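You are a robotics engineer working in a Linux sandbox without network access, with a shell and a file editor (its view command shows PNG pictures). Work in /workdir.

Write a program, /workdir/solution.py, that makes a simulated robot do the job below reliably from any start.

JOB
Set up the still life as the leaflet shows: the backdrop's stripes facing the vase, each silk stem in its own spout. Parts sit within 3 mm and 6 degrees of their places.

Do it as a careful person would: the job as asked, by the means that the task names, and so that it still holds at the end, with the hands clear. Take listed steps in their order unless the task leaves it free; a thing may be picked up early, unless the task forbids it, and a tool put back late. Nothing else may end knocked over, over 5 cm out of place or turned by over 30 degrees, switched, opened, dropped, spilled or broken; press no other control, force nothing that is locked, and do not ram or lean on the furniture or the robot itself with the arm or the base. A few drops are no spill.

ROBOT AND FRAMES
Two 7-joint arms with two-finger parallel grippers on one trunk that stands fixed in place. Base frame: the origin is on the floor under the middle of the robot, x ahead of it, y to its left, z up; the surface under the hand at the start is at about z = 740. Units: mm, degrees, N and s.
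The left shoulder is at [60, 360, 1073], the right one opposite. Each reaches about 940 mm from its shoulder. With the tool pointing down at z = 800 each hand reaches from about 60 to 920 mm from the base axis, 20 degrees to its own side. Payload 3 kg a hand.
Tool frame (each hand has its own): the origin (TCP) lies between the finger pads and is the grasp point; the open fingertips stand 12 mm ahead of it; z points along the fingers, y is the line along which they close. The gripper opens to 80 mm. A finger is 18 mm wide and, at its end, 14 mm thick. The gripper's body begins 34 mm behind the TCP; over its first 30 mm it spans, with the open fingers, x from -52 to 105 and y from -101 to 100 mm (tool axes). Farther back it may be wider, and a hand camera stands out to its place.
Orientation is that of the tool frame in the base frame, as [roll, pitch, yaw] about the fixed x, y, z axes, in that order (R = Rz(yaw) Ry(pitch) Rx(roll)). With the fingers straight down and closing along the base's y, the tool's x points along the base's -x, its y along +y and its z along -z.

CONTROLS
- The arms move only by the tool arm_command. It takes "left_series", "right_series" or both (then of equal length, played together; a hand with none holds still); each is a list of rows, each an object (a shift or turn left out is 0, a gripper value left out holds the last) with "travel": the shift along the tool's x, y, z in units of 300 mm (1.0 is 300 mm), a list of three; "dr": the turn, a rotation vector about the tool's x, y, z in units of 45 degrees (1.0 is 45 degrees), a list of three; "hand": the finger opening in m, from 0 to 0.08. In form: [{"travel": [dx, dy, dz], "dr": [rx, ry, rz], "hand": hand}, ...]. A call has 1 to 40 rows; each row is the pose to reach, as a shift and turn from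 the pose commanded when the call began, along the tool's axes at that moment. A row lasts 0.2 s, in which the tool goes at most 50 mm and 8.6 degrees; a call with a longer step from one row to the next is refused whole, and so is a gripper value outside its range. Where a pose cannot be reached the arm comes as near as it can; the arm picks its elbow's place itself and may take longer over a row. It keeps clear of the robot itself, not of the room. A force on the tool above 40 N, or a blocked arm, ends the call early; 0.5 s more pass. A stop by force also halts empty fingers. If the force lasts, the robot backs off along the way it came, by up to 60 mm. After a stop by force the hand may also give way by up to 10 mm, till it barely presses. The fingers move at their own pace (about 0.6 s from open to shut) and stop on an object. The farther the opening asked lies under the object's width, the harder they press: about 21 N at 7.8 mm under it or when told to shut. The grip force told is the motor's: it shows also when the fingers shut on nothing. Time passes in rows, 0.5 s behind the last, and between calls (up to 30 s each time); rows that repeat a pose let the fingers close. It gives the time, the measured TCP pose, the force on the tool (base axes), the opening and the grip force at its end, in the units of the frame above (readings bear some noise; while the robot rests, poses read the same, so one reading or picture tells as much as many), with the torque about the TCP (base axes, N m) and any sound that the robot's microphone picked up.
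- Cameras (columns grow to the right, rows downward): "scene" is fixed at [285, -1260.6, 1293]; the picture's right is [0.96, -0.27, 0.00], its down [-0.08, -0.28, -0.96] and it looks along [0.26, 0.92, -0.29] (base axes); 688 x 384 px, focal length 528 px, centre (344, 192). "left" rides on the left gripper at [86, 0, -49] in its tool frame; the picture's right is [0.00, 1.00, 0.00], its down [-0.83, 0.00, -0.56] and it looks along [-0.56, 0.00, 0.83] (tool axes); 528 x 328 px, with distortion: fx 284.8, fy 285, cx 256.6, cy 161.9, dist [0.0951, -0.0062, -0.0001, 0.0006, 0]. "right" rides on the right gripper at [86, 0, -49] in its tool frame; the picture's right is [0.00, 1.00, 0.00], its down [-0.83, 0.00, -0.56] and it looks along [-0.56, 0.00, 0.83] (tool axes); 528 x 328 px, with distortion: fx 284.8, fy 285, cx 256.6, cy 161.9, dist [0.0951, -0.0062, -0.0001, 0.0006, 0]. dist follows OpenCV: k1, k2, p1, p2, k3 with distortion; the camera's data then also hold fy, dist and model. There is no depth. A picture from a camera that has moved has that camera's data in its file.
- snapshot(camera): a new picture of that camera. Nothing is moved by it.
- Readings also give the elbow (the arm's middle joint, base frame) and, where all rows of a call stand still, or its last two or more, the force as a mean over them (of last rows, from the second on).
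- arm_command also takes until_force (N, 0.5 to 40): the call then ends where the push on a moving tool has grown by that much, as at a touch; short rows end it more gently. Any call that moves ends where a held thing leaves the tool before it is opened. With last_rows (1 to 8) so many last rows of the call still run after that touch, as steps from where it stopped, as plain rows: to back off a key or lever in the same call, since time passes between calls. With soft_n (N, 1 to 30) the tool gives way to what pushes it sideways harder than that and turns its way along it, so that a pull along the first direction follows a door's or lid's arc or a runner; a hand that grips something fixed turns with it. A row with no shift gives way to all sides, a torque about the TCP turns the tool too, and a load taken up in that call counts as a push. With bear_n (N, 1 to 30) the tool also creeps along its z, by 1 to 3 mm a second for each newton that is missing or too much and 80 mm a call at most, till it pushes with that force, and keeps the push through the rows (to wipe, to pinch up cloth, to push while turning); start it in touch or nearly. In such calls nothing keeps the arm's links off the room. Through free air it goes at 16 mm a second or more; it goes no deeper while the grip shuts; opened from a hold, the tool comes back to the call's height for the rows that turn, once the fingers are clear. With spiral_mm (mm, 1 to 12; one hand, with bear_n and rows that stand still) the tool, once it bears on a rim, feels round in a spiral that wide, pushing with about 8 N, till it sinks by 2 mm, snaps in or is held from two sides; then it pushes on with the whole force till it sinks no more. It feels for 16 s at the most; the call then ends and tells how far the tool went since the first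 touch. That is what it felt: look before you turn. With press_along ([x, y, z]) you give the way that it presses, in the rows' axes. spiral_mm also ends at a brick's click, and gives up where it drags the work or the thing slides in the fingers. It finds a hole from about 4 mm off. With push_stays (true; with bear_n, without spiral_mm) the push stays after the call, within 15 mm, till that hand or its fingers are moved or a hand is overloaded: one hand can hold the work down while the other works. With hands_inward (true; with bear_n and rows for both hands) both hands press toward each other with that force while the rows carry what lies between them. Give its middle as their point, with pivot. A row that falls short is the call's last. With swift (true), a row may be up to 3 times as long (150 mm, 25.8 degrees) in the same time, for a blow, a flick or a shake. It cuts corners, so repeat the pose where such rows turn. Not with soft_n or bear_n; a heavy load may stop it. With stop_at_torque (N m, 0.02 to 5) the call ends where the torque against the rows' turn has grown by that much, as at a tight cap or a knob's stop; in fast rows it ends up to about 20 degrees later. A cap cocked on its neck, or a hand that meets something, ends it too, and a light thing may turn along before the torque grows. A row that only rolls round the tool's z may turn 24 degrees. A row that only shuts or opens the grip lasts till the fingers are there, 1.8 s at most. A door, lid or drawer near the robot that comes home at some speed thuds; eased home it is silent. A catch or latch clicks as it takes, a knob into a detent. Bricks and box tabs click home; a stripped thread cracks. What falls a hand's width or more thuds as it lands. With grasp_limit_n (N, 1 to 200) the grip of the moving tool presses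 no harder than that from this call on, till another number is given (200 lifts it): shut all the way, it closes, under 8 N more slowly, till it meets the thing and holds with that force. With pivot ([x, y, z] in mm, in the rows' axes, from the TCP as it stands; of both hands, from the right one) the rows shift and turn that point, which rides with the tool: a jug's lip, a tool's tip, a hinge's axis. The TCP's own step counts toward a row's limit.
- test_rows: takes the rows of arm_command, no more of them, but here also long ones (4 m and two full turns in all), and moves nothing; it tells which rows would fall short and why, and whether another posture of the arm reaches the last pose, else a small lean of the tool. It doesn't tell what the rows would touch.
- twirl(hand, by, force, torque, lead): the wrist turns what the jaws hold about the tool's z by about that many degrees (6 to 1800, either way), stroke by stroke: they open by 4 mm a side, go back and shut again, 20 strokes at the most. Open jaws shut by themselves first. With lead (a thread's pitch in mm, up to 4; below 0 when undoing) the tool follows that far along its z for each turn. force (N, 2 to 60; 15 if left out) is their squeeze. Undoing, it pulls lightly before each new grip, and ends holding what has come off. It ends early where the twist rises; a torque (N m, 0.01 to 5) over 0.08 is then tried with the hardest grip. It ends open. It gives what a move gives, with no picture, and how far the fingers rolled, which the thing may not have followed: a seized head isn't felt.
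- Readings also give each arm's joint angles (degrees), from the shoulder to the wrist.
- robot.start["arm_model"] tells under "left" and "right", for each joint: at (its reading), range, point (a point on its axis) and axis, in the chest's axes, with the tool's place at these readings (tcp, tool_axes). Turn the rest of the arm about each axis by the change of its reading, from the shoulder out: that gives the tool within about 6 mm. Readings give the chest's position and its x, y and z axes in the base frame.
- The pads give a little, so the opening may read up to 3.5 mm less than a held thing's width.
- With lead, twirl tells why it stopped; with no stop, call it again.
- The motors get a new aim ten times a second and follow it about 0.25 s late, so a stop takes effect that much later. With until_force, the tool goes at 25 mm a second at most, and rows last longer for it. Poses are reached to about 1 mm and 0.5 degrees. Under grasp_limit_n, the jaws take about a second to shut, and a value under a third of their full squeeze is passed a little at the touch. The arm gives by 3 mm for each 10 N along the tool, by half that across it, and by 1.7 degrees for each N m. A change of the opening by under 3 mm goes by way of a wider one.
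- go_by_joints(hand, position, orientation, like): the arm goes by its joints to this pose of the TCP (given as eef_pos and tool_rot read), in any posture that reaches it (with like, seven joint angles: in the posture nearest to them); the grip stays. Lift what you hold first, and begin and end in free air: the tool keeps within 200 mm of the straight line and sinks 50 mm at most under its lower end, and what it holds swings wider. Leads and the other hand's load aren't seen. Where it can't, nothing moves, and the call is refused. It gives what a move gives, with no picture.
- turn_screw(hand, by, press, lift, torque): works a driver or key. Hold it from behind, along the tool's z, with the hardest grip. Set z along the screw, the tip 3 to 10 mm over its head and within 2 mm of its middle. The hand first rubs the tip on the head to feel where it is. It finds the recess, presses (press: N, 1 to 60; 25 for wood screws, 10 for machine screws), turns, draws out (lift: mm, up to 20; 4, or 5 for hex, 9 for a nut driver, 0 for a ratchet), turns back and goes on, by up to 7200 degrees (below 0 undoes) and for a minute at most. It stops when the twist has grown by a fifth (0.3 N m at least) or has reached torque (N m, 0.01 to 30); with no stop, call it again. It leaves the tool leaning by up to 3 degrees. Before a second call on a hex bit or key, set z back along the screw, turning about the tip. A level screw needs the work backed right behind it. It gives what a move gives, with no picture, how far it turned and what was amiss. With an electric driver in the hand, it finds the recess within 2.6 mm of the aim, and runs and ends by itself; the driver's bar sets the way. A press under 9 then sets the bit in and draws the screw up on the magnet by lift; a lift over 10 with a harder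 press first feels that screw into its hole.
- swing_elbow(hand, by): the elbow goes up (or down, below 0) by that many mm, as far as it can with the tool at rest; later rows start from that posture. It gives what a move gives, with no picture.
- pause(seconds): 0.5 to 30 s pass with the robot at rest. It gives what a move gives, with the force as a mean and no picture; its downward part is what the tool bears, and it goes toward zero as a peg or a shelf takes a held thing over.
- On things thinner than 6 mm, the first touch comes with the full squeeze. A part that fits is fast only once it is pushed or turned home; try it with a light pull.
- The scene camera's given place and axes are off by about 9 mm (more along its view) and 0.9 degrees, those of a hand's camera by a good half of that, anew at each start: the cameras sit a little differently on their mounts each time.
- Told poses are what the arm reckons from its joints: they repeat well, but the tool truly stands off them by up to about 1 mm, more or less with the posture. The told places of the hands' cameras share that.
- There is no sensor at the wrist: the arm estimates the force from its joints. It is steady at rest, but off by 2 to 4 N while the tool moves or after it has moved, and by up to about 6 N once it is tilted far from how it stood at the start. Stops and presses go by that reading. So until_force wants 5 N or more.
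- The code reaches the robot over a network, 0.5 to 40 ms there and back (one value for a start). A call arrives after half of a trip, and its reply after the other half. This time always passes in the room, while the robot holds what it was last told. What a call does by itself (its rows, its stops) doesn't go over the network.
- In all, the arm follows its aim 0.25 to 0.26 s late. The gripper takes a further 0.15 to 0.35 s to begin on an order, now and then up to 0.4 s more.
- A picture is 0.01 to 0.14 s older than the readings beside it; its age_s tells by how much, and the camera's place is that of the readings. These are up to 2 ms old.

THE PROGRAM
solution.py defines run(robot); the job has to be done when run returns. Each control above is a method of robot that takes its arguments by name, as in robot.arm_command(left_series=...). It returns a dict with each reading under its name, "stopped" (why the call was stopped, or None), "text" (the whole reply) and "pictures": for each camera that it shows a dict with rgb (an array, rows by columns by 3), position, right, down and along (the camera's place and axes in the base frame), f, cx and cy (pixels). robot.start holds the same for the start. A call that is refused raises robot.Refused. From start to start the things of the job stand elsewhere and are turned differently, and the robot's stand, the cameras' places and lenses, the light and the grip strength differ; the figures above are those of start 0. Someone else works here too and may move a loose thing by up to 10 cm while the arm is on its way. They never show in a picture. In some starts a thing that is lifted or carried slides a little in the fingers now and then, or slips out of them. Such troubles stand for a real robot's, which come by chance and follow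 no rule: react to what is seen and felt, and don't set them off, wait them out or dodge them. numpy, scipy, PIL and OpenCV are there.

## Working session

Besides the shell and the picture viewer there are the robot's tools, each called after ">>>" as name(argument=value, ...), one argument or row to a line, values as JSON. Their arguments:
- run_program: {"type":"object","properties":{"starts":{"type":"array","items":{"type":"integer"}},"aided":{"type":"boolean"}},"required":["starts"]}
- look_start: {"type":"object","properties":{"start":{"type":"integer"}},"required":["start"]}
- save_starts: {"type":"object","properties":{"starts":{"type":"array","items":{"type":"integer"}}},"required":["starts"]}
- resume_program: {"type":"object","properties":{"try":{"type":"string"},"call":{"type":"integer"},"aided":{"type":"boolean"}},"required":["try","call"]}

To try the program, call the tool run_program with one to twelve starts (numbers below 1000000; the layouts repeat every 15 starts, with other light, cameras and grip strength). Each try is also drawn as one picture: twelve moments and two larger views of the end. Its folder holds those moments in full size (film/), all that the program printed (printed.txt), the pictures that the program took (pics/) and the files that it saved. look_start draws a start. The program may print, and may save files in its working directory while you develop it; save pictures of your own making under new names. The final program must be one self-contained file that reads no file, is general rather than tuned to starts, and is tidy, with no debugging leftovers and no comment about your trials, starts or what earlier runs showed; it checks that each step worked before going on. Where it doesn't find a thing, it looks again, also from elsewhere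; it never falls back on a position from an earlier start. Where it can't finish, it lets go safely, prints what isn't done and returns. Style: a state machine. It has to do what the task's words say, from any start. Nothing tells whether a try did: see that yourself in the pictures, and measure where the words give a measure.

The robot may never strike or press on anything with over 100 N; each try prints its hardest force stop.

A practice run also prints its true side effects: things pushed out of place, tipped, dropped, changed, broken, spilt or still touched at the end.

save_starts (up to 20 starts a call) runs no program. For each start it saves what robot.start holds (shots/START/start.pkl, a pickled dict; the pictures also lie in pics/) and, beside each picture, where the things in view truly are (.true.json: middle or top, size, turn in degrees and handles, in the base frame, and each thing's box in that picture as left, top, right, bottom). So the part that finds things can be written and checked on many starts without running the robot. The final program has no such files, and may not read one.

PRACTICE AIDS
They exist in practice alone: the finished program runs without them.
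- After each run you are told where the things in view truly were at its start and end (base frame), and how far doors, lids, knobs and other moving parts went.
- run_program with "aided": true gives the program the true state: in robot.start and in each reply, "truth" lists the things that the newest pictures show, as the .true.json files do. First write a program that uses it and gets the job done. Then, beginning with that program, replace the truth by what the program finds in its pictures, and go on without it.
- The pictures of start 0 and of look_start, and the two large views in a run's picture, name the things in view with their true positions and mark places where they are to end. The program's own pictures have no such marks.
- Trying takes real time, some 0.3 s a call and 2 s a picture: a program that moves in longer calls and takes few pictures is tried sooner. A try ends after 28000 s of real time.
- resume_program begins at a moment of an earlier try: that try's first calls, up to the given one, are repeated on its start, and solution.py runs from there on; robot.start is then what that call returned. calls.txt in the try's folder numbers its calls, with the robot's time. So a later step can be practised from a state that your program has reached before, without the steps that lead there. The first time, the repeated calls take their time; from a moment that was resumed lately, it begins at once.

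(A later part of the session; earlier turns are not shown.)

View /tmp/m0.png

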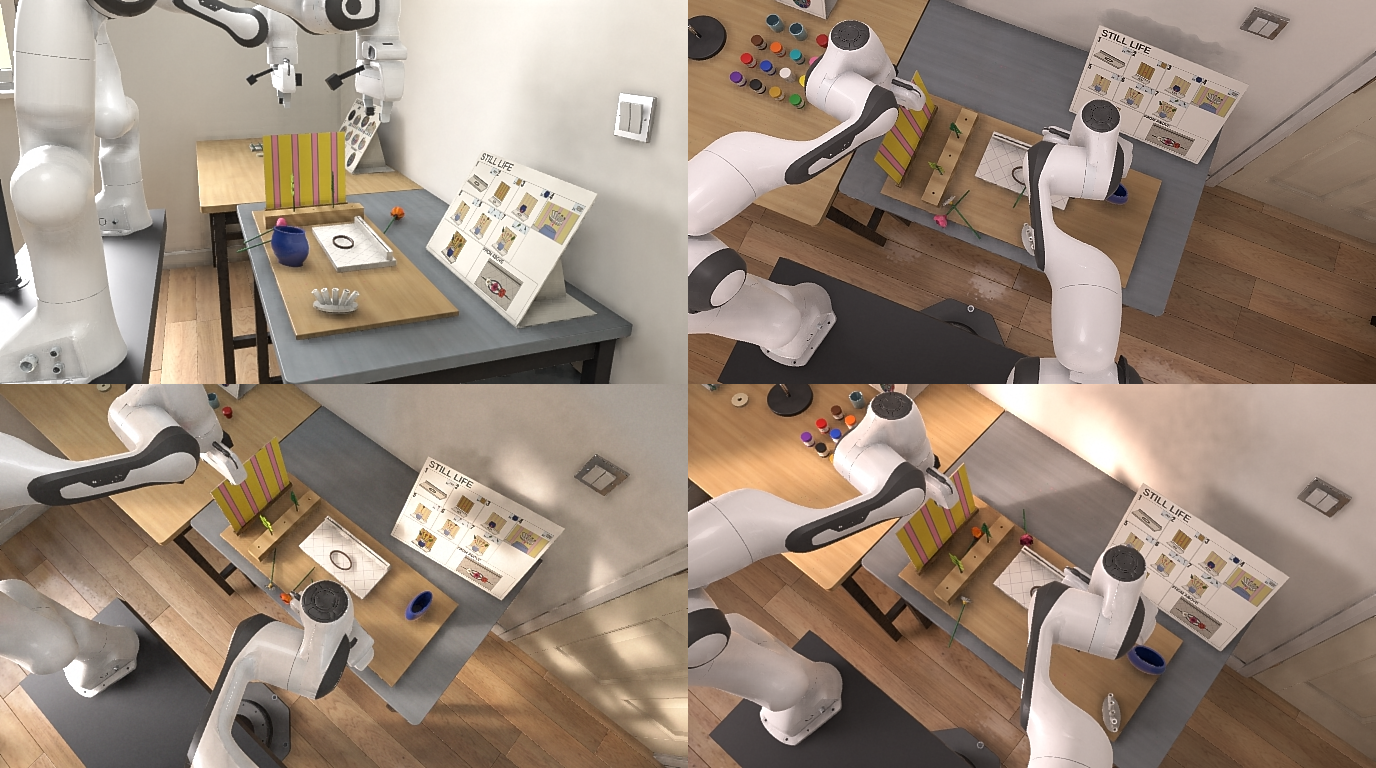

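View /tmp/m1.png

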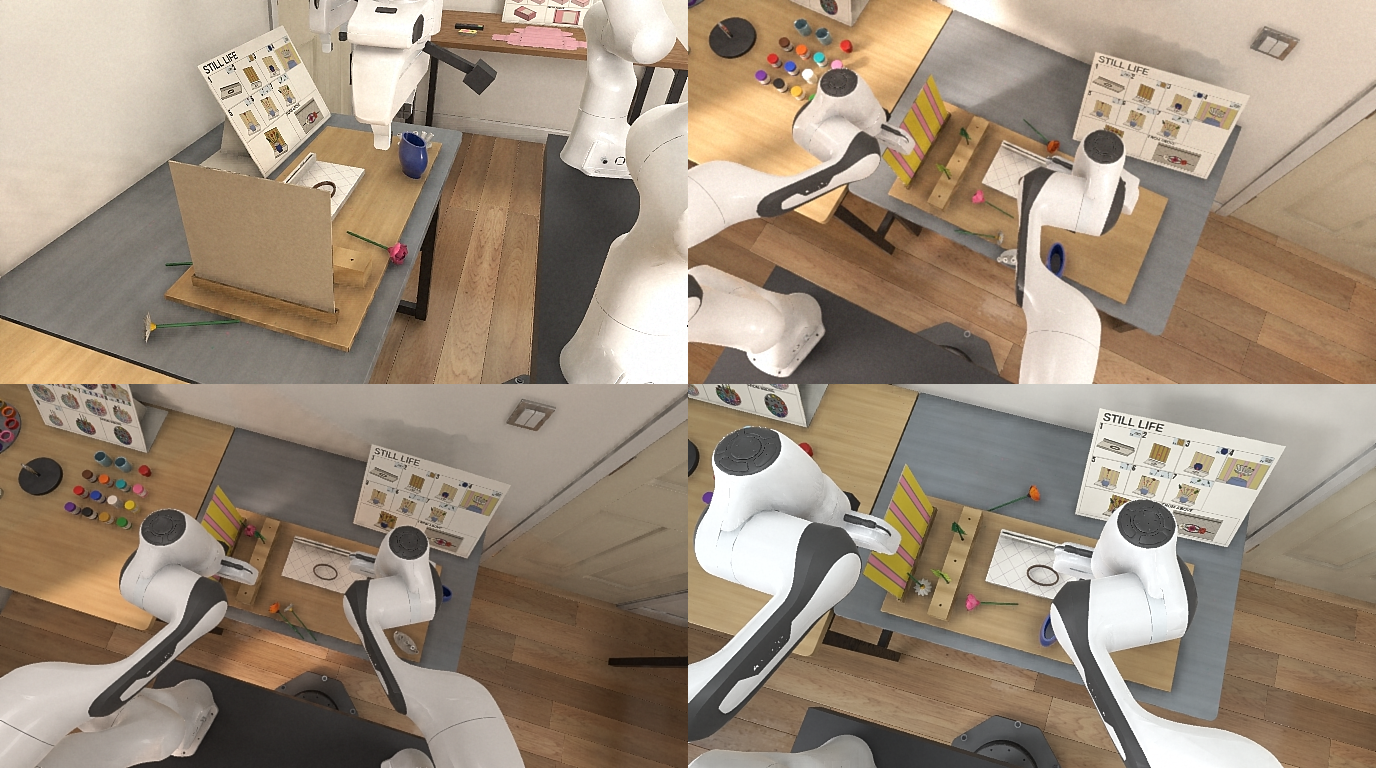

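View /tmp/m2.png

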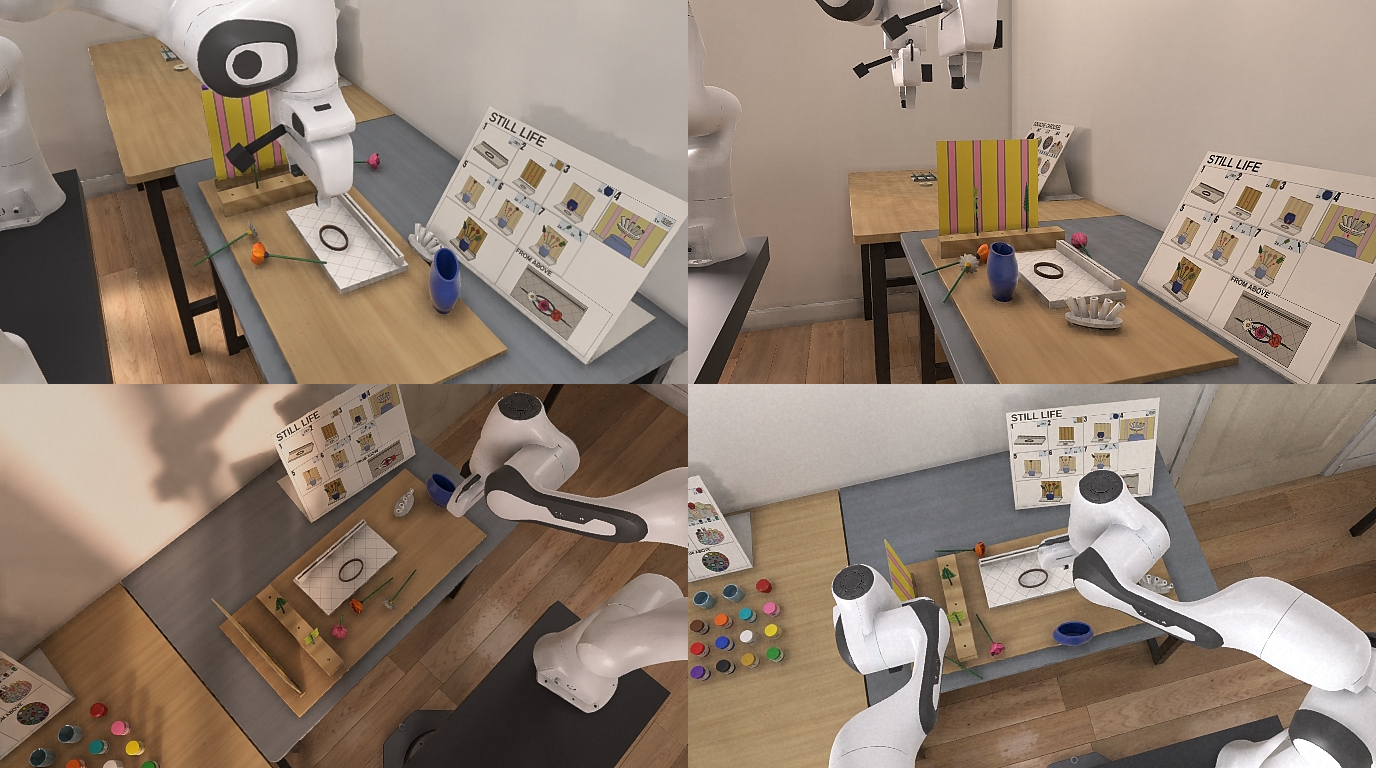

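View /tmp/m3.png

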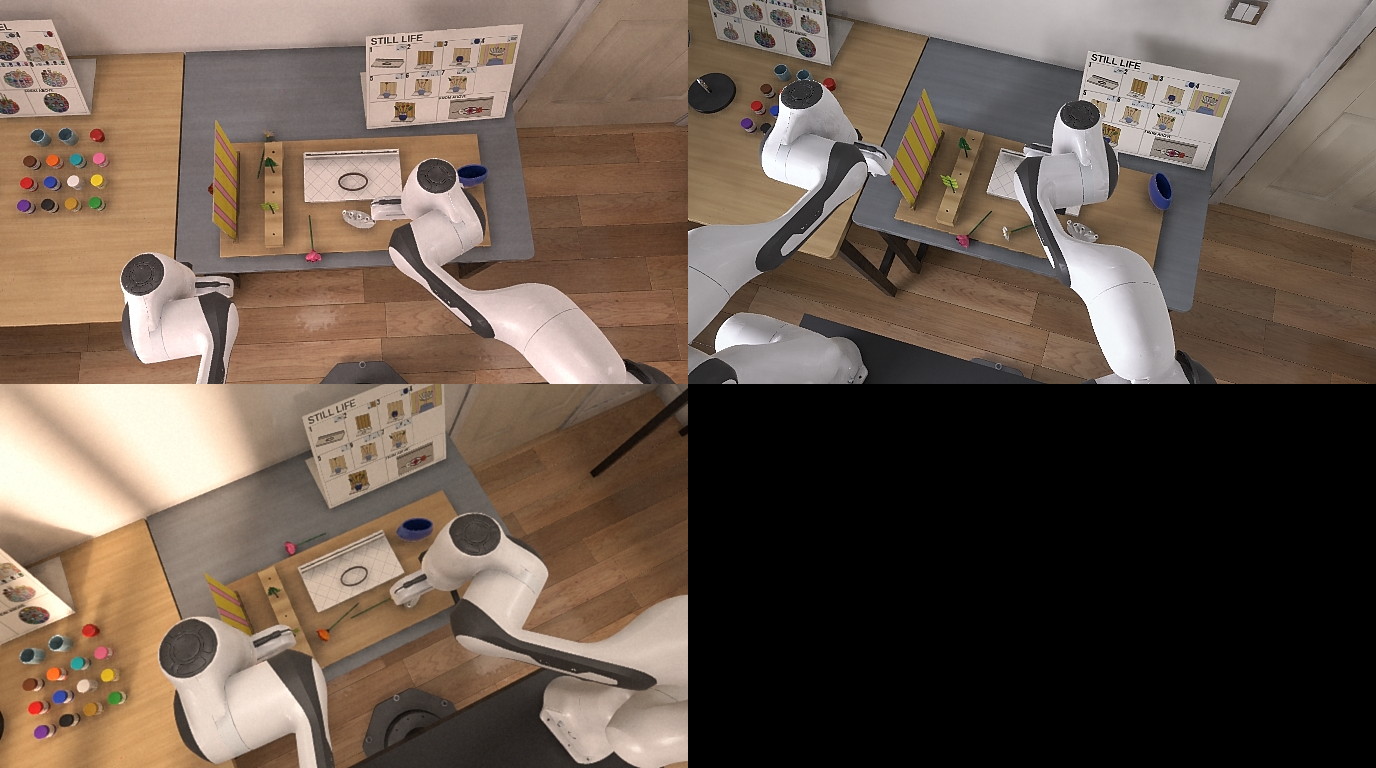

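```bash
mkdir -p /workdir/dev && cd /workdir && cat > dev/base.py <<'EOF'
import numpy as np, cv2, pickle, json
from scipy.spatial.transform import Rotation as Rot
def rpy(a): return Rot.from_euler('xyz',a,degrees=True).as_matrix()
def unit(v): v=np.asarray(v,float); return v/np.linalg.norm(v)
CAM_P=np.array([86.,0,-49]); CAM_R=np.array([[0,1,0],[-.826,0,-.5636],[-.5636,0,.826]]).T
def tool_for_cam(pos,target,downhint):
    a=unit(np.array(target,float)-pos); d=np.array(downhint,float); d=unit(d-a*(d@a)); r=np.cross(d,a)
    R=np.c_[r,d,a]@np.linalg.inv(CAM_R)
    u,_,v=np.linalg.svd(R); R=u@v
    return np.array(pos,float)-R@CAM_P,R
class B:
    def __init__(s,robot): s.r=robot; s.last=robot.start; s.n=0
    def pose(s,h): return np.array(s.last[h+'_eef_pos']),rpy(s.last[h+'_tool_rot'])
    def move(s,h,p,R=None,hand=None,v=45,w=8,hold=0,**kw):
        p0,R0=s.pose(h); R=R0 if R is None else R; p=np.array(p,float)
        d=R0.T@(p-p0); rv=np.degrees(Rot.from_matrix(R0.T@R).as_rotvec())
        n=int(max(1,np.ceil(np.linalg.norm(d)/v),np.ceil(np.linalg.norm(rv)/w)))
        rows=[]
        for i in list(range(1,n+1))+[n]*hold:
            r={'travel':list(d*i/n/300),'dr':list(rv*i/n/45)}
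            if hand is not None: r['hand']=hand/1000
            rows.append(r)
        s.last=s.r.arm_command(**{h+'_series':rows},**kw)
        p1,R1=s.pose(h)
        print('move',h,np.round(p,1),'got',p1,'err',np.round(p1-p,1),round(np.degrees(Rot.from_matrix(R1.T@R).magnitude()),2),s.last['stopped'],s.last[h+'_joint angles'],'F',s.last[h+'_contact_force'],'op',s.last[h+'_opening'],'t',s.last['time'],list(s.last.get('pictures',{})))
        return s.last
    def snap(s,c,name):
        r=s.r.snapshot(camera=c); p=r['pictures'][c]
        pickle.dump({'pic':p,'truth':r.get('truth'),'read':{k:v for k,v in s.last.items() if k!='pictures'}},open(name+'.pkl','wb'))
        cv2.imwrite(name+'.png',p['rgb'][:,:,::-1]); return r
    def look(s,h,pos,target,downhint,name):
        p,R=tool_for_cam(np.array(pos,float),target,downhint); s.move(h,p,R); return s.snap(h,name)
EOF
cat dev/base.py > solution.py; cat >> solution.py <<'EOF'
def run(robot):
    b=B(robot)
    print(robot.start.get('truth'))
    n=unit([-.81,0,.58]); up=unit([.58,0,.81]); c=np.array([952,-270,873.])
    r=b.look('right',c+n*330,c,up,'lf_all')
    print(r['text']); print(r.keys())
    k=0
    for v in (100,10,-90):
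        for u in (140,45,-50,-145):
            t=c+up*v+np.array([0,u,0])
            b.look('right',t+n*150+up*10,t+up*10,up,f'lf_{k}'); k+=1
    print(b.last['text'])
    b.move('right',[650,-220,1100],rpy([180,0,180]))
    print(robot.test_rows(right_series=[{'travel':[-2,0,0]}]))
EOF
```

```text
(no output)
```

>>> run_program(
  starts=[0],
  aided=true,
)

```text
start 0: the program ran to its end; ended at 19 s after 28 calls; force stops 0; side effects: none; picture: runs/002_start0/film.png
truly, at the start (base frame, mm): striped backdrop middle [605.0, 315.0, 877.0], turned 0.0 degrees; flat vase middle [483.0, -76.0, 796.0], turned 133.0 degrees; five spout lid middle [530.0, -335.0, 776.0], turned -21.0 degrees; silk fern middle [665.0, 200.0, 835.0], turned -90.0 degrees; silk daisy middle [433.0, 67.0, 754.0], turned 86.0 degrees; silk rose middle [449.0, 132.0, 759.0], turned 4.0 degrees; silk poppy middle [823.0, 124.0, 753.0], turned 149.0 degrees; silk leaf sprig middle [544.0, 200.0, 834.0], turned -90.0 degrees; still life stage middle [655.0, -25.0, 771.0], turned -90.0 degrees; flower leaflet middle [952.0, -270.0, 873.0], turned -89.0 degrees
truly, at the end (base frame, mm): striped backdrop middle [605.0, 315.0, 877.0], turned 0.0 degrees; flat vase middle [483.0, -76.0, 796.0], turned 133.0 degrees; five spout lid middle [530.0, -335.0, 776.0], turned -21.0 degrees; silk fern middle [665.0, 200.0, 835.0], turned -90.0 degrees; silk daisy middle [433.0, 67.0, 754.0], turned 86.0 degrees; silk rose middle [449.0, 132.0, 759.0], turned 4.0 degrees; silk poppy middle [823.0, 124.0, 753.0], turned 149.0 degrees; silk leaf sprig middle [544.0, 200.0, 834.0], turned -90.0 degrees; still life stage middle [655.0, -25.0, 771.0], turned -90.0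 degrees; flower leaflet middle [952.0, -270.0, 873.0], turned -89.0 degrees; still life board middle [605.0, -25.0, 766.0], turned -90.0 degrees
9.9]
right_contact_force: [-1.3, -1.5, 1.0]
right_wrist_torque: [0.13, 0.03, -0.06]
right_opening: 80.1
right_grasp_force: 0.0
right_joint angles: [-4.9, 54.6, 1.4, 69.2, 0.4, 36.5, -4.6]
right_elbow: [364.0, -383.9, 1189.0]
right joints allow a turn about the tool's z of: [140.0, -220.0]
chest position: [-0.2, -0.2, 1073.1]
chest axes: [[1.0, 0.0, 0.0], [0.0, 1.0, 0.0], [0.0, 0.0, 1.0]]
move right [ 650. -220. 1100.] got [ 649.3 -221.1 1098.8] err [-0.7 -1.1 -1.2] 0.25 None [9.0, 8.8, 4.5, 103.1, -0.7, 67.9, 13.5] F [-1.0, 0.5, 0.8] op 80.1 t 19.0 []
{'stopped': None, 'text': 'right hand would fall short: row 1 (row 1: the arm is stretched; short by 433.0 mm and 0.0 degrees; no clear posture reaches the last pose from here)', 'right hand would fall short': 'row 1 (row 1: the arm is stretched; short by 433.0 mm and 0.0 degrees; no clear posture reaches the last pose from here)', 'truth': [{'name': 'striped backdrop', 'centre': [605.0, 315.0, 877.0], 'size': [260.0, 3.0, 250.0], 'yaw': 0.0, 'tilt': 2, 'foot_top_z': [752.0, 1002.0]}, {'name': 'flat vase', 'centre': [483.0, -76.0, 796.0], 'size': [110.0, 56.0, 88.0], 'yaw': 133.0, 'tilt': 0, 'foot_top_z': [752.0, 840.0]}, {'name': 'five spout lid', 'centre': [530.0, -335.0, 776.0], 'size': [97.0, 46.0, 48.0], 'yaw': -21.0, 'tilt': 0, 'foot_top_z': [752.0, 800.0]}, {'name': 'silk fern', 'centre': [665.0, 200.0, 835.0], 'size': [46.0, 5.0, 158.0], 'yaw': -90.0, 'tilt': 0, 'foot_top_z': [756.0, 914.0]}, {'name': 'silk daisy', 'centre': [433.0, 67.0, 754.0], 'size': [48.0, 48.0, 148.0], 'yaw': 86.0, 'tilt': 73, 'foot_top_z': [707.0, 801.0]}, {'name': 'silk rose', 'centre': [449.0, 132.0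, 759.0], 'size': [42.0, 42.0, 135.0], 'yaw': 4.0, 'tilt': 76, 'foot_top_z': [722.0, 796.0]}, {'name': 'silk poppy', 'centre': [823.0, 124.0, 753.0], 'size': [41.0, 42.0, 153.0], 'yaw': 149.0, 'tilt': 82, 'foot_top_z': [713.0, 793.0]}, {'name': 'silk leaf sprig', 'centre': [544.0, 200.0, 834.0], 'size': [43.0, 5.0, 155.0], 'yaw': -90.0, 'tilt': 1, 'foot_top_z': [756.0, 911.0]}, {'name': 'still life stage', 'centre': [655.0, -25.0, 771.0], 'size': [280.0, 150.0, 38.0], 'yaw': -90.0, 'tilt': 0, 'foot_top_z': [752.0, 790.0]}, {'name': 'flower leaflet', 'centre': [952.0, -270.0, 873.0], 'size': [420.0, 193.0, 265.0], 'yaw': -89.0, 'tilt': 0, 'foot_top_z': [740.0, 1005.0]}, {'name': 'still life board', 'centre': [605.0, -25.0, 766.0], 'size': [760.0, 340.0, 52.0], 'yaw': -90.0, 'tilt': 0, 'foot_top_z': [740.0, 792.0]}], 'pictures': {}}
```

```bash
cd /workdir/runs/002_start0; ls . film pics | head -90; cut -c1-260 printed.txt | sed -n 2,40p; head -8 calls.txt
cat > /workdir/dev/mont.py <<'EOF'
import sys,cv2,numpy as np
def mont(files,out,cols=2,scale=1.0,rot=False):
    ims=[cv2.imread(f) if isinstance(f,str) else f for f in files]
    if rot: ims=[i[::-1,::-1] for i in ims]
    ims=[cv2.resize(i,None,fx=scale,fy=scale,interpolation=cv2.INTER_CUBIC if scale>1 else cv2.INTER_AREA) for i in ims]
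    h=max(i.shape[0] for i in ims); w=max(i.shape[1] for i in ims)
    rows=(len(ims)+cols-1)//cols
    W=np.zeros((rows*h,cols*w,3),np.uint8)
    for k,i in enumerate(ims): W[k//cols*h:k//cols*h+i.shape[0],k%cols*w:k%cols*w+i.shape[1]]=i
    cv2.imwrite(out,W)
if __name__=='__main__':
    mont(sys.argv[5:],sys.argv[1],int(sys.argv[2]),float(sys.argv[3]),sys.argv[4]=='r')
EOF
python3 /workdir/dev/mont.py /tmp/a.png 1 2.5 r lf_all.png;python3 /workdir/dev/mont.py /tmp/b.png 2 1.5 r lf_{0,1,2,3}.png;python3 /workdir/dev/mont.py /tmp/c.png 2 1.5 r lf_{4,5,6,8,9,10}.png
```

```text
.:
calls.txt
film
film.png
lf_0.pkl
lf_0.png
lf_1.pkl
lf_1.png
lf_10.pkl
lf_10.png
lf_11.pkl
lf_11.png
lf_2.pkl
lf_2.png
lf_3.pkl
lf_3.png
lf_4.pkl
lf_4.png
lf_5.pkl
lf_5.png
lf_6.pkl
lf_6.png
lf_7.pkl
lf_7.png
lf_8.pkl
lf_8.png
lf_9.pkl
lf_9.png
lf_all.pkl
lf_all.png
pics
printed.txt
solution.py

film:
00_0s.png
01_0s.png
02_6s.png
03_6s.png
04_6s.png
05_11s.png
06_11s.png
07_19s.png
08_19s.png
09_19s.png
10_19s.png
11_19s.png

pics:
000_left.json
000_left.png
000_right.json
000_right.png
000_scene.json
000_scene.png
002_right.json
002_right.png
004_right.json
004_right.png
006_right.json
006_right.png
008_right.json
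008_right.png
011_right.json
011_right.png
013_right.json
013_right.png
015_right.json
015_right.png
017_right.json
017_right.png
019_right.json
019_right.png
022_right.json
022_right.png
024_right.json
024_right.png
026_right.json
026_right.png
028_right.json
028_right.png
move right [ 781.3 -270.  1048.6] got [ 781.3 -269.5 1048.3] err [ 0.   0.5 -0.3] 0.4 None [5.6, 23.1, 2.2, 96.4, -5.1, 41.0, 10.5] F [-0.5, 0.5, -0.2] op 80.1 t 1.5 []
taken
dict_keys(['stopped', 'text', 'taken', 'truth', 'pictures'])
move right [ 991.7 -130.  1033.3] got [ 902.8 -189.5 1040.9] err [-88.9 -59.5   7.6] 0.28 None [11.8, 63.6, 1.6, 28.9, -6.1, 67.7, 13.8] F [-0.6, -0.1, 0.8] op 80.1 t 3.3 []
move right [ 991.7 -225.  1033.3] got [ 902.7 -189.4 1040.4] err [-89.   35.6   7.1] 0.22 None [11.8, 63.6, 1.6, 28.9, -6.1, 67.8, 13.8] F [-0.9, -0.4, 0.5] op 80.1 t 4.1 []
move right [ 991.7 -320.  1033.3] got [ 903.7 -192.3 1039.8] err [-88.  127.7   6.5] 0.28 None [11.6, 64.3, 1.6, 27.8, -6.0, 68.1, 13.5] F [-0.4, -0.5, -0.3] op 80.1 t 4.8 []
move right [ 991.7 -415.  1033.3] got [ 905.7 -202.1 1039.7] err [-86.  212.9   6.4] 0.28 None [11.8, 63.4, -1.6, 29.5, -2.7, 67.3, 12.2] F [-0.8, -0.6, -0.1] op 80.1 t 5.7 []
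move right [ 939.3 -130.   960.1] got [ 906.4 -195.6 1032. ] err [-32.9 -65.6  71.9] 0.36 None [12.3, 65.6, -2.0, 26.6, -2.4, 67.8, 12.6] F [-0.2, -0.3, 0.1] op 80.1 t 6.4 []
move right [ 939.3 -225.   960.1] got [ 908.5 -200.2 1023.1] err [-30.8  24.8  63. ] 0.28 None [12.0, 66.5, -2.0, 26.3, -2.3, 67.3, 12.2] F [-0.4, 0.2, 0.2] op 80.1 t 7.1 []
move right [ 939.3 -320.   960.1] got [ 924.3 -270.4  986.3] err [-15.   49.6  26.2] 0.22 None [6.8, 68.8, -1.6, 27.4, -0.8, 63.6, 6.9] F [-0.5, -1.5, 0.4] op 80.1 t 8.3 []
move right [ 939.3 -415.   960.1] got [ 930.9 -354.7  970. ] err [-8.4 60.3  9.9] 0.23 None [0.4, 69.1, -0.1, 29.3, 0.0, 61.3, 0.5] F [-1.0, 0.8, 0.1] op 80.1 t 9.6 []
move right [ 881.1 -130.   878.8] got [ 879.7 -130.6  879.4] err [-1.4 -0.6  0.6] 0.28 None [18.2, 63.2, -3.2, 53.4, -4.3, 44.2, 19.6] F [-1.5, -0.9, 0.4] op 80.1 t 11.4 []
move right [ 881.1 -225.   878.8] got [ 882.  -224.1  878.1] err [ 0.9  0.9 -0.7] 0.27 None [10.9, 57.3, -1.8, 64.2, -2.8, 38.9, 12.2] F [-0.9, -0.8, -0.1] op 80.1 t 12.8 []
move right [ 881.1 -320.   878.8] got [ 880.8 -320.3  879.2] err [-0.3 -0.3  0.4] 0.21 None [3.1, 54.0, -0.3, 70.4, -1.3, 35.3, 3.9] F [-0.6, -1.1, 0.9] op 80.1 t 14.0 []
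move right [ 881.1 -415.   878.8] got [ 881.5 -414.   879.3] err [0.4 1.  0.5] 0.31 None [-4.9, 54.6, 1.4, 69.2, 0.4, 36.5, -4.6] F [-1.3, -1.5, 1.0] op 80.1 t 15.9 []
time: 15.9
left_eef_pos: [538.8, 284.6, 1107.0]
left_tool_rot: [180.0, 0.0, -179.9]
left_contact_force: [1.0, 0.1, 0.6]
left_wrist_torque: [-0.1, 0.2, 0.15]
left_opening: 80.1
left_grasp_force: 0.0
left_joint angles: [5.1, -12.3, 3.6, 127.0, 0.8, 65.3, 8.4]
left_elbow: [72.0, 354.1, 1399.0]
right_eef_pos: [881.5, -414.0, 879.3]
right_tool_rot: [-179.9, 19.8, -179.9]
right_contact_force: [-1.3, -1.5, 1.0]
right_wrist_torque: [0.13, 0.03, -0.06]
right_opening: 80.1
right_grasp_force: 0.0
right_joint angles: [-4.9, 54.6, 1.4, 69.2, 0.4, 36.5, -4.6]
right_elbow: [364.0, -383.9, 1189.0]
right joints allow a turn about the tool's z of: [140.0, -220.0]
chest position: [-0.2, -0.2, 1073.1]
chest axes: [[1.0, 0.0, 0.0], [0.0, 1.0, 0.0], [0.0, 0.0, 1.0]]
move right [ 650. -220. 1100.] got [ 649.3 -221.1 1098.8] err [-0.7 -1.1 -1.2] 0.25 None [9.0, 8.8, 4.5, 103.1, -0.7, 67.9, 13.5] F [-1.0, 0.5, 0.8] op 80.1 t 19.0 []
{'stopped': None, 'text': 'right hand would fall short: row 1 (row 1: the arm is stretched; short by 433.0 mm and 0.0 degrees; no clear posture reaches the last pose from here)', 'right hand would fall short': 'row 1 (row 1: the arm is stretched; short by 433.
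1 1.5 s arm_command
2 1.5 s snapshot
3 3.3 s arm_command
4 3.3 s snapshot
5 4.1 s arm_command
6 4.1 s snapshot
7 4.8 s arm_command
8 4.8 s snapshot
```

View /tmp/a.png

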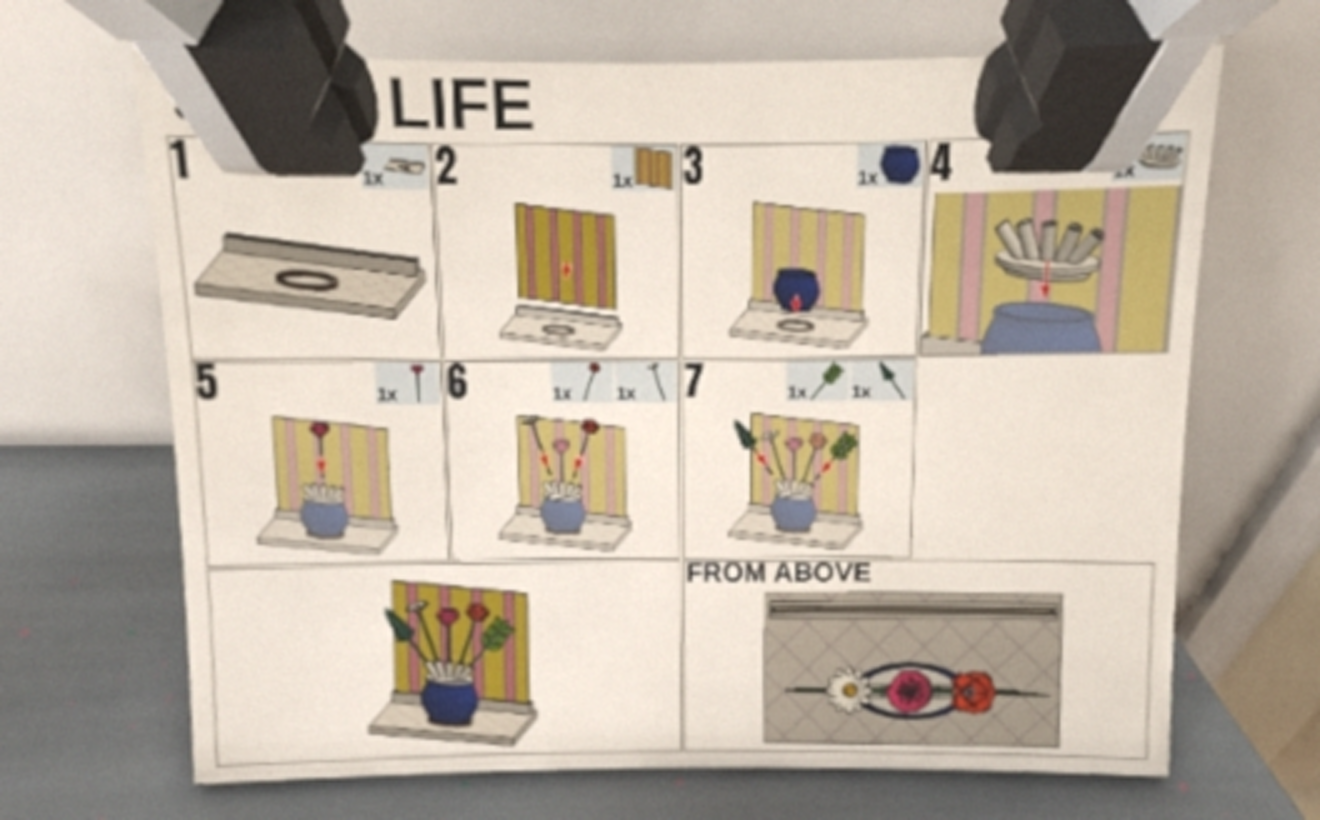

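View /tmp/b.png

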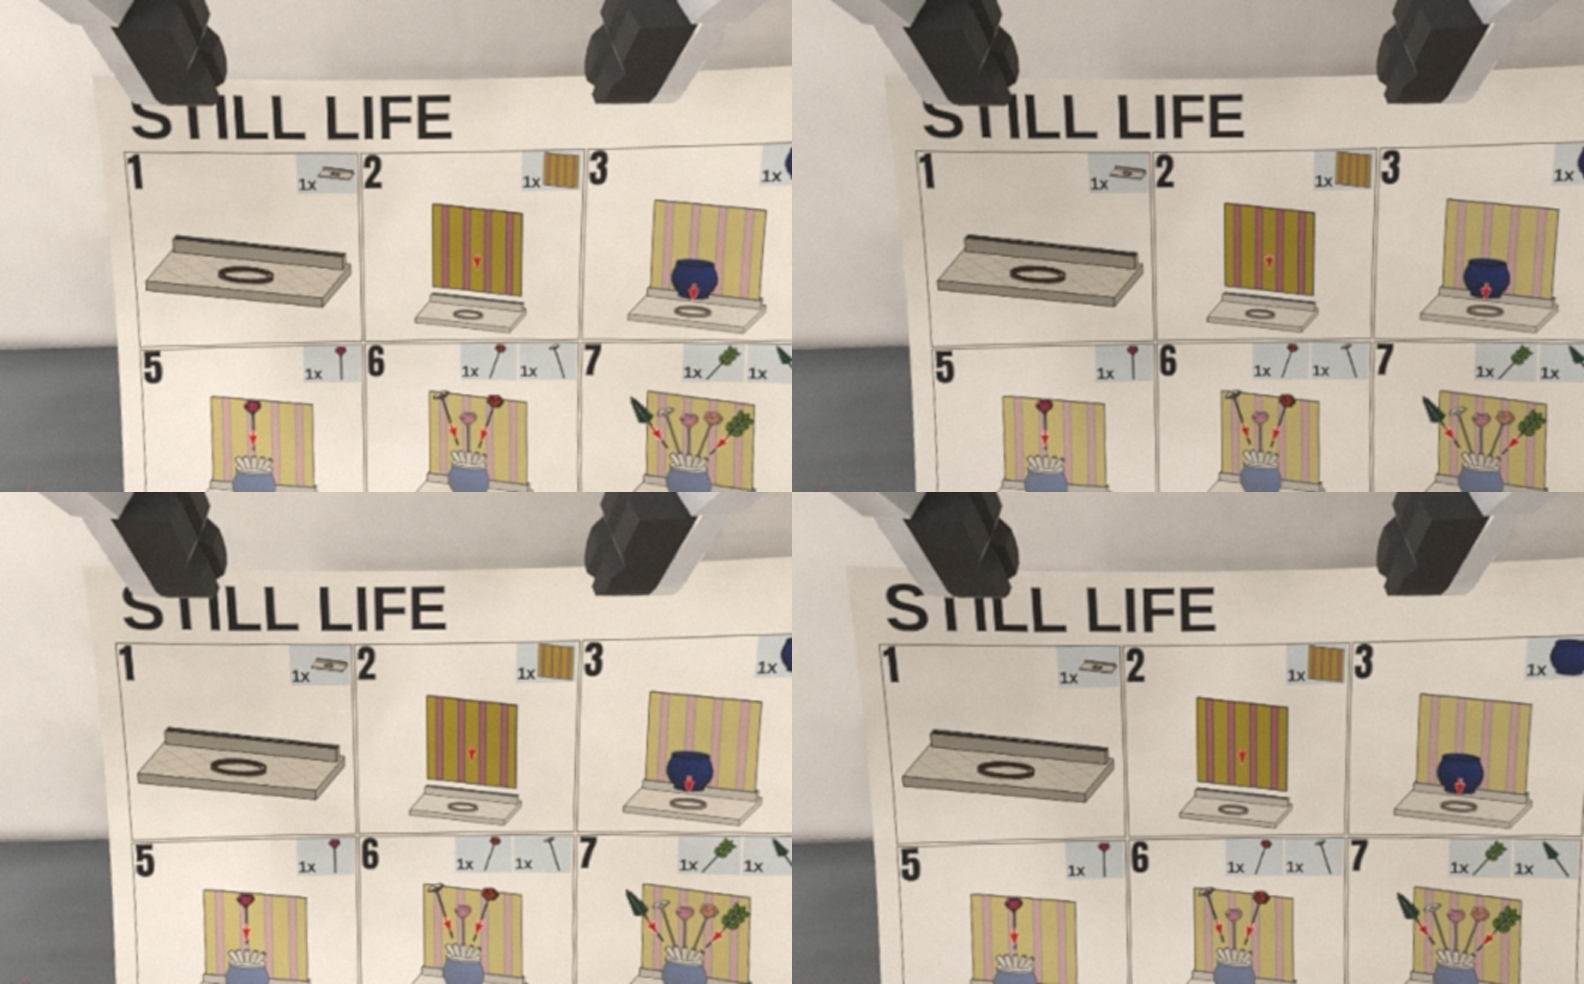

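View /tmp/c.png

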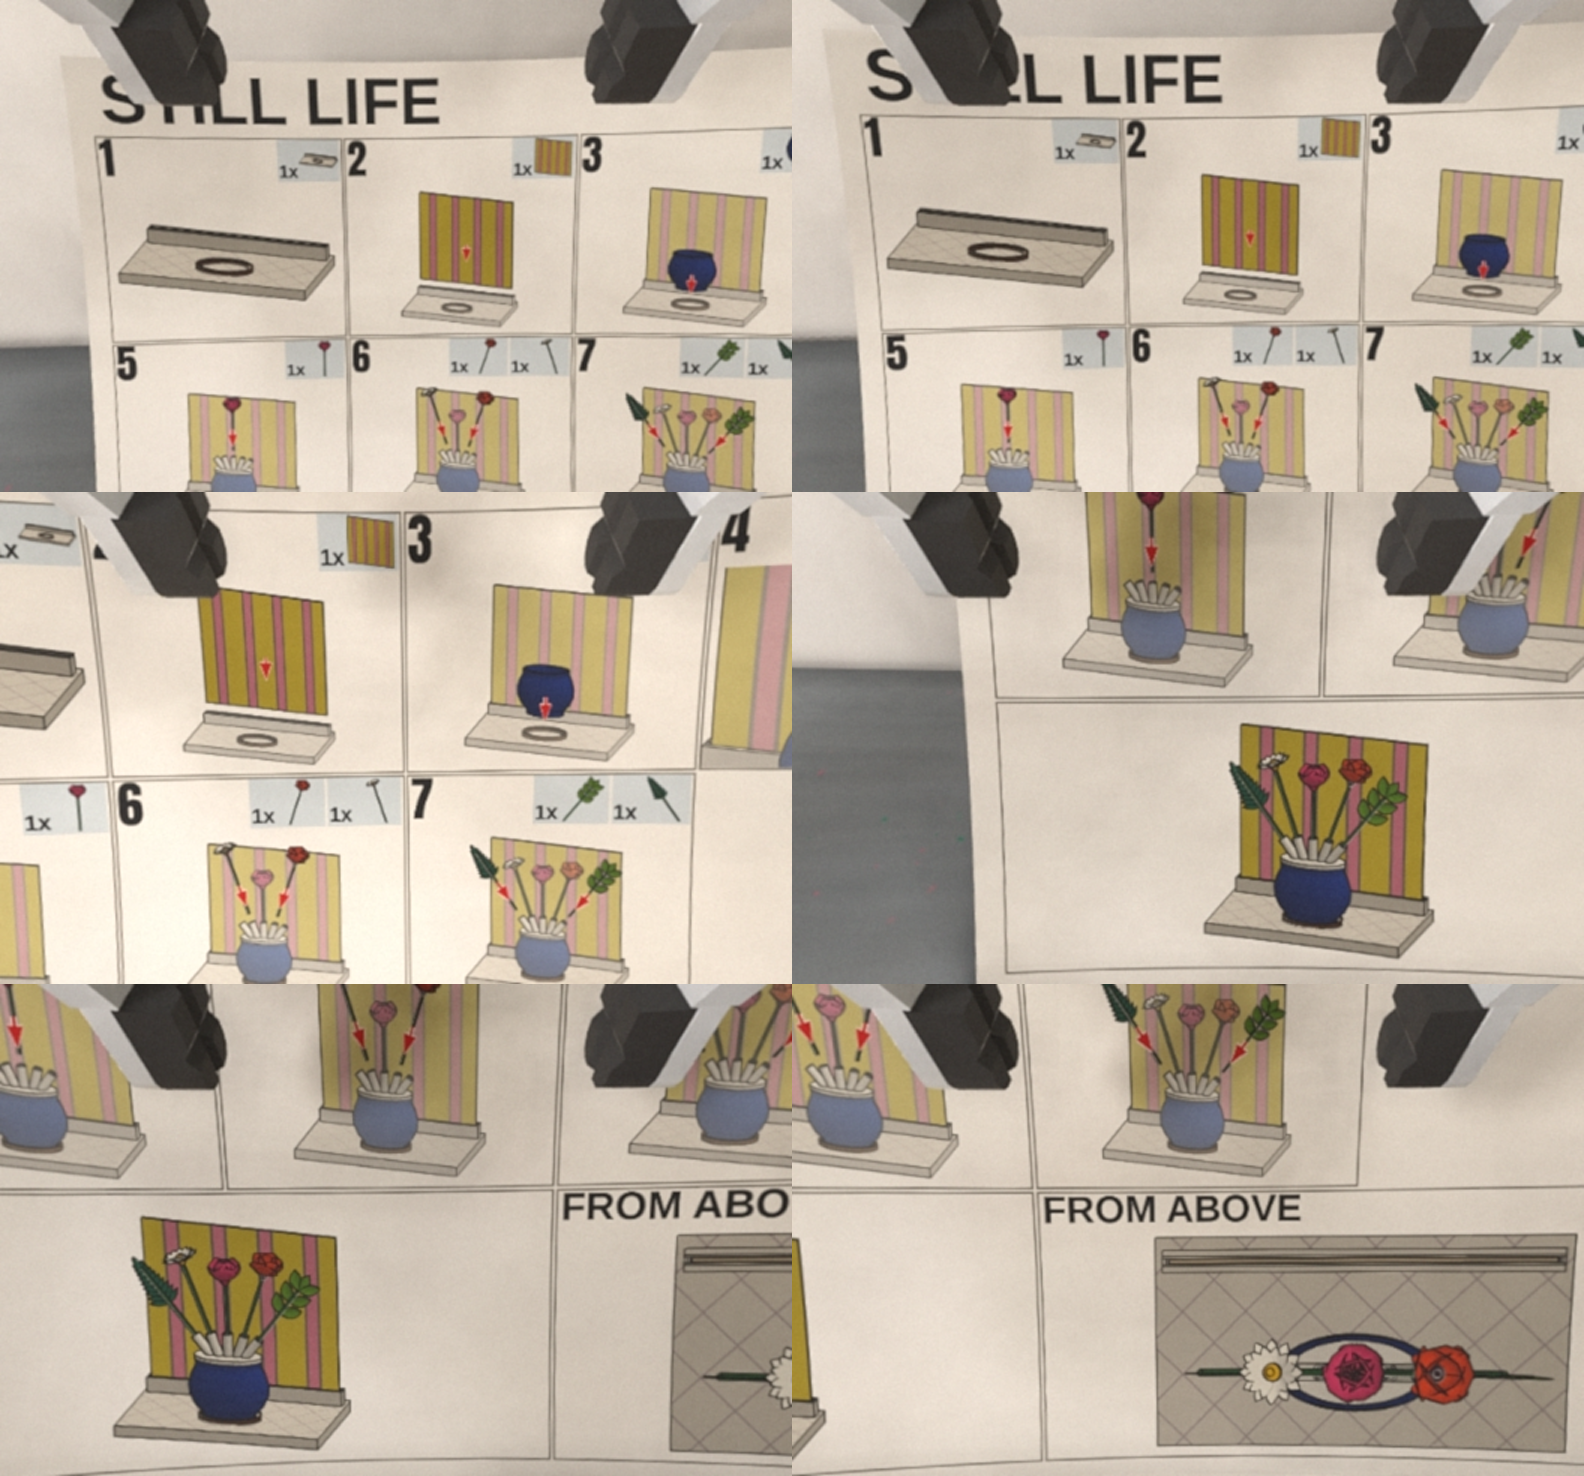

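```bash
cd /workdir; cat dev/base.py > solution.py; cat >> solution.py <<'EOF'
def run(robot):
    b=B(robot)
    def orbit(h,name,c,dist,views):
        c=np.array(c,float)
        for k,(az,el) in enumerate(views):
            a=np.radians(az); e=np.radians(el)
            d=np.array([np.cos(a)*np.cos(e),np.sin(a)*np.cos(e),-np.sin(e)])
            dn=np.array([np.cos(a)*np.sin(e),np.sin(a)*np.sin(e),np.cos(e)])
            b.look(h,c-d*dist,c+dn*dist*.12,dn,f'{name}_{k}')
    b.move('left',[450,450,1150])
    orbit('right','lid',[530,-335,780],135,[(0,90),(0,60),(69,90),(69,60),(69,40),(-21,60),(-21,40)])
    b.move('right',[600,-220,1050],rpy([180,0,180]))
    orbit('right','vase',[483,-76,805],170,[(43,90),(43,60),(43,35),(-47,60),(-47,40)])
    b.move('right',[600,-100,1050],rpy([180,0,180]))
    orbit('right','stage',[655,-25,770],300,[(0,90),(0,60),(60,60)])
    orbit('right','ring',[640,-25,770],150,[(0,90),(0,55)])
    orbit('right','slot',[715,-140,780],130,[(0,90),(90,90),(90,60),(90,45)])
    b.move('right',[650,-100,1050],rpy([180,0,180]))
    b.move('right',[600,-320,1100],rpy([180,0,180]))
    b.move('left',[450,100,1150])
    orbit('left','fl',[440,100,760],200,[(0,90),(0,60),(-60,60)])
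    b.move('left',[450,100,1100],rpy([180,0,180]))
    orbit('left','rack',[600,200,830],260,[(0,90),(0,60),(30,40)])
    b.move('left',[600,100,1100],rpy([180,0,180]))
    orbit('left','pop',[823,124,753],190,[(0,80),(0,55)])
EOF
```

```text
(no output)
```

>>> run_program(
  starts=[0],
  aided=true,
)

```text
start 0: the program ran to its end; ended at 73 s after 66 calls; force stops 0; side effects: none; picture: runs/003_start0/film.png
truly, at the start (base frame, mm): striped backdrop middle [605.0, 315.0, 877.0], turned 0.0 degrees; flat vase middle [483.0, -76.0, 796.0], turned 133.0 degrees; five spout lid middle [530.0, -335.0, 776.0], turned -21.0 degrees; silk fern middle [665.0, 200.0, 835.0], turned -90.0 degrees; silk daisy middle [433.0, 67.0, 754.0], turned 86.0 degrees; silk rose middle [449.0, 132.0, 759.0], turned 4.0 degrees; silk poppy middle [823.0, 124.0, 753.0], turned 149.0 degrees; silk leaf sprig middle [544.0, 200.0, 834.0], turned -90.0 degrees; still life stage middle [655.0, -25.0, 771.0], turned -90.0 degrees; flower leaflet middle [952.0, -270.0, 873.0], turned -89.0 degrees
truly, at the end (base frame, mm): striped backdrop middle [605.0, 315.0, 877.0], turned 0.0 degrees; flat vase middle [483.0, -76.0, 796.0], turned 133.0 degrees; five spout lid middle [530.0, -335.0, 776.0], turned -21.0 degrees; silk fern middle [665.0, 200.0, 835.0], turned -90.0 degrees; silk daisy middle [433.0, 67.0, 754.0], turned 86.0 degrees; silk rose middle [449.0, 132.0, 759.0], turned 4.0 degrees; silk poppy middle [823.0, 124.0, 753.0], turned 149.0 degrees; silk leaf sprig middle [544.0, 200.0, 834.0], turned -90.0 degrees; still life stage middle [655.0, -25.0, 771.0], turned -90.0 degrees; still life board middle [605.0, -25.0, 766.0],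 turned -90.0 degrees; flower leaflet middle [952.0, -270.0, 873.0], turned -89.0 degrees
16.9  847.4] got [ 714.8 -116.4  848. ] err [-0.2  0.5  0.6] 0.23 None [1.9, 43.7, 21.6, 91.4, -16.8, 47.3, -61.0] F [-1.3, 0.4, 0.7] op 80.1 t 45.3 []
move right [ 715.  -135.2  851.1] got [ 715.2 -134.2  851.2] err [0.2 1.  0.1] 0.18 None [-10.7, 44.1, 30.9, 97.2, -6.1, 39.6, -73.4] F [-0.6, -0.1, 0.1] op 80.1 t 46.2 []
move right [ 650. -100. 1050.] got [ 649.8 -102.1 1050.1] err [-0.2 -2.1  0.1] 0.41 None [11.7, 17.8, 13.4, 98.4, -4.5, 63.9, 26.7] F [-0.8, 0.2, 0.8] op 80.1 t 49.2 []
move right [ 600. -320. 1100.] got [ 600.8 -320.1 1099.8] err [ 0.8 -0.1 -0.2] 0.42 None [-0.9, -2.1, 4.9, 116.7, 0.6, 65.5, 3.6] F [-0.6, 2.1, 0.0] op 80.1 t 50.9 []
move left [ 450.  100. 1150.] got [ 450.2  101.4 1150.7] err [0.2 1.4 0.7] 0.0 None [10.9, -17.7, 20.2, 124.7, 6.4, 72.1, 28.3] F [-0.3, 0.0, -0.4] op 80.1 t 53.8 []
move left [493.7 100.  876.9] got [492.9  98.6 877.8] err [-0.8 -1.4  0.9] 0.33 None [10.0, 23.1, 17.9, 117.0, 6.0, 65.3, 24.3] F [0.4, -0.1, 0.8] op 80.1 t 56.4 []
move left [428.1 100.  888.1] got [428.3 100.  887.4] err [ 0.2  0.  -0.7] 0.23 None [16.0, 2.5, 19.2, 148.2, -5.1, 27.5, 39.8] F [0.4, 0.0, 0.0] op 80.1 t 57.8 []
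move left [434.  110.3 888.1] got [434.  110.  888.5] err [-0.  -0.3  0.4] 0.17 None [12.8, 2.2, 20.7, 148.5, 0.8, 27.4, -27.3] F [0.3, -1.6, -0.4] op 80.1 t 59.9 []
move left [ 450.  100. 1100.] got [ 450.3  101.  1099.6] err [ 0.3  1.  -0.4] 0.1 None [8.8, -16.2, 23.0, 130.6, 6.9, 64.6, 28.1] F [-0.3, 0.9, -0.3] op 80.1 t 62.8 []
move left [ 653.7  200.  1006.9] got [ 654.   199.4 1006. ] err [ 0.3 -0.6 -0.9] 0.45 None [2.5, 33.8, 14.1, 78.5, -0.1, 95.0, 16.1] F [-0.8, -2.1, 1.9] op 80.1 t 64.6 []
move left [ 558.1  200.  1010. ] got [ 558.4  200.2 1009.6] err [ 0.3  0.2 -0.4] 0.37 None [2.3, -1.1, 15.7, 130.1, -1.1, 48.6, 19.0] F [0.7, 0.9, -0.5] op 80.1 t 66.0 []
move left [512.6 149.5 984.8] got [512.2 149.9 986.1] err [-0.4  0.4  1.3] 0.28 None [2.5, -6.0, 25.5, 142.2, -30.1, 34.6, 82.0] F [-0.2, -0.3, -0.3] op 80.1 t 67.5 []
move left [ 600.  100. 1100.] got [ 599.6   99.1 1099.9] err [-0.4 -0.9 -0.1] 0.6 None [4.8, 8.7, 22.3, 103.8, -3.5, 68.6, 27.7] F [-1.4, 0.2, 0.6] op 80.1 t 69.1 []
move left [857.3 124.  867.6] got [778.8 115.7 938.4] err [-78.5  -8.3  70.8] 5.37 None [13.8, 70.9, 16.2, 23.4, -10.9, 97.9, 20.3] F [0.5, -1.1, 0.4] op 80.1 t 71.8 []
move left [805.7 124.  871.3] got [805.7 124.3 871.5] err [-0.   0.3  0.2] 0.26 None [9.6, 53.1, 12.3, 69.5, -15.2, 51.9, 25.1] F [-1.0, -0.4, 1.1] op 80.1 t 73.3 []
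```

```bash
cd /workdir/runs/003_start0; M="python3 /workdir/dev/mont.py"; $M /tmp/a.png 3 1 r lid_{0..6}.png vase_{0..4}.png; $M /tmp/b.png 3 1 r stage_{0..2}.png ring_{0,1}.png slot_{0..3}.png;  $M /tmp/c.png 3 1 r fl_?.png rack_?.png pop_?.png
```

```text
(no output)
```

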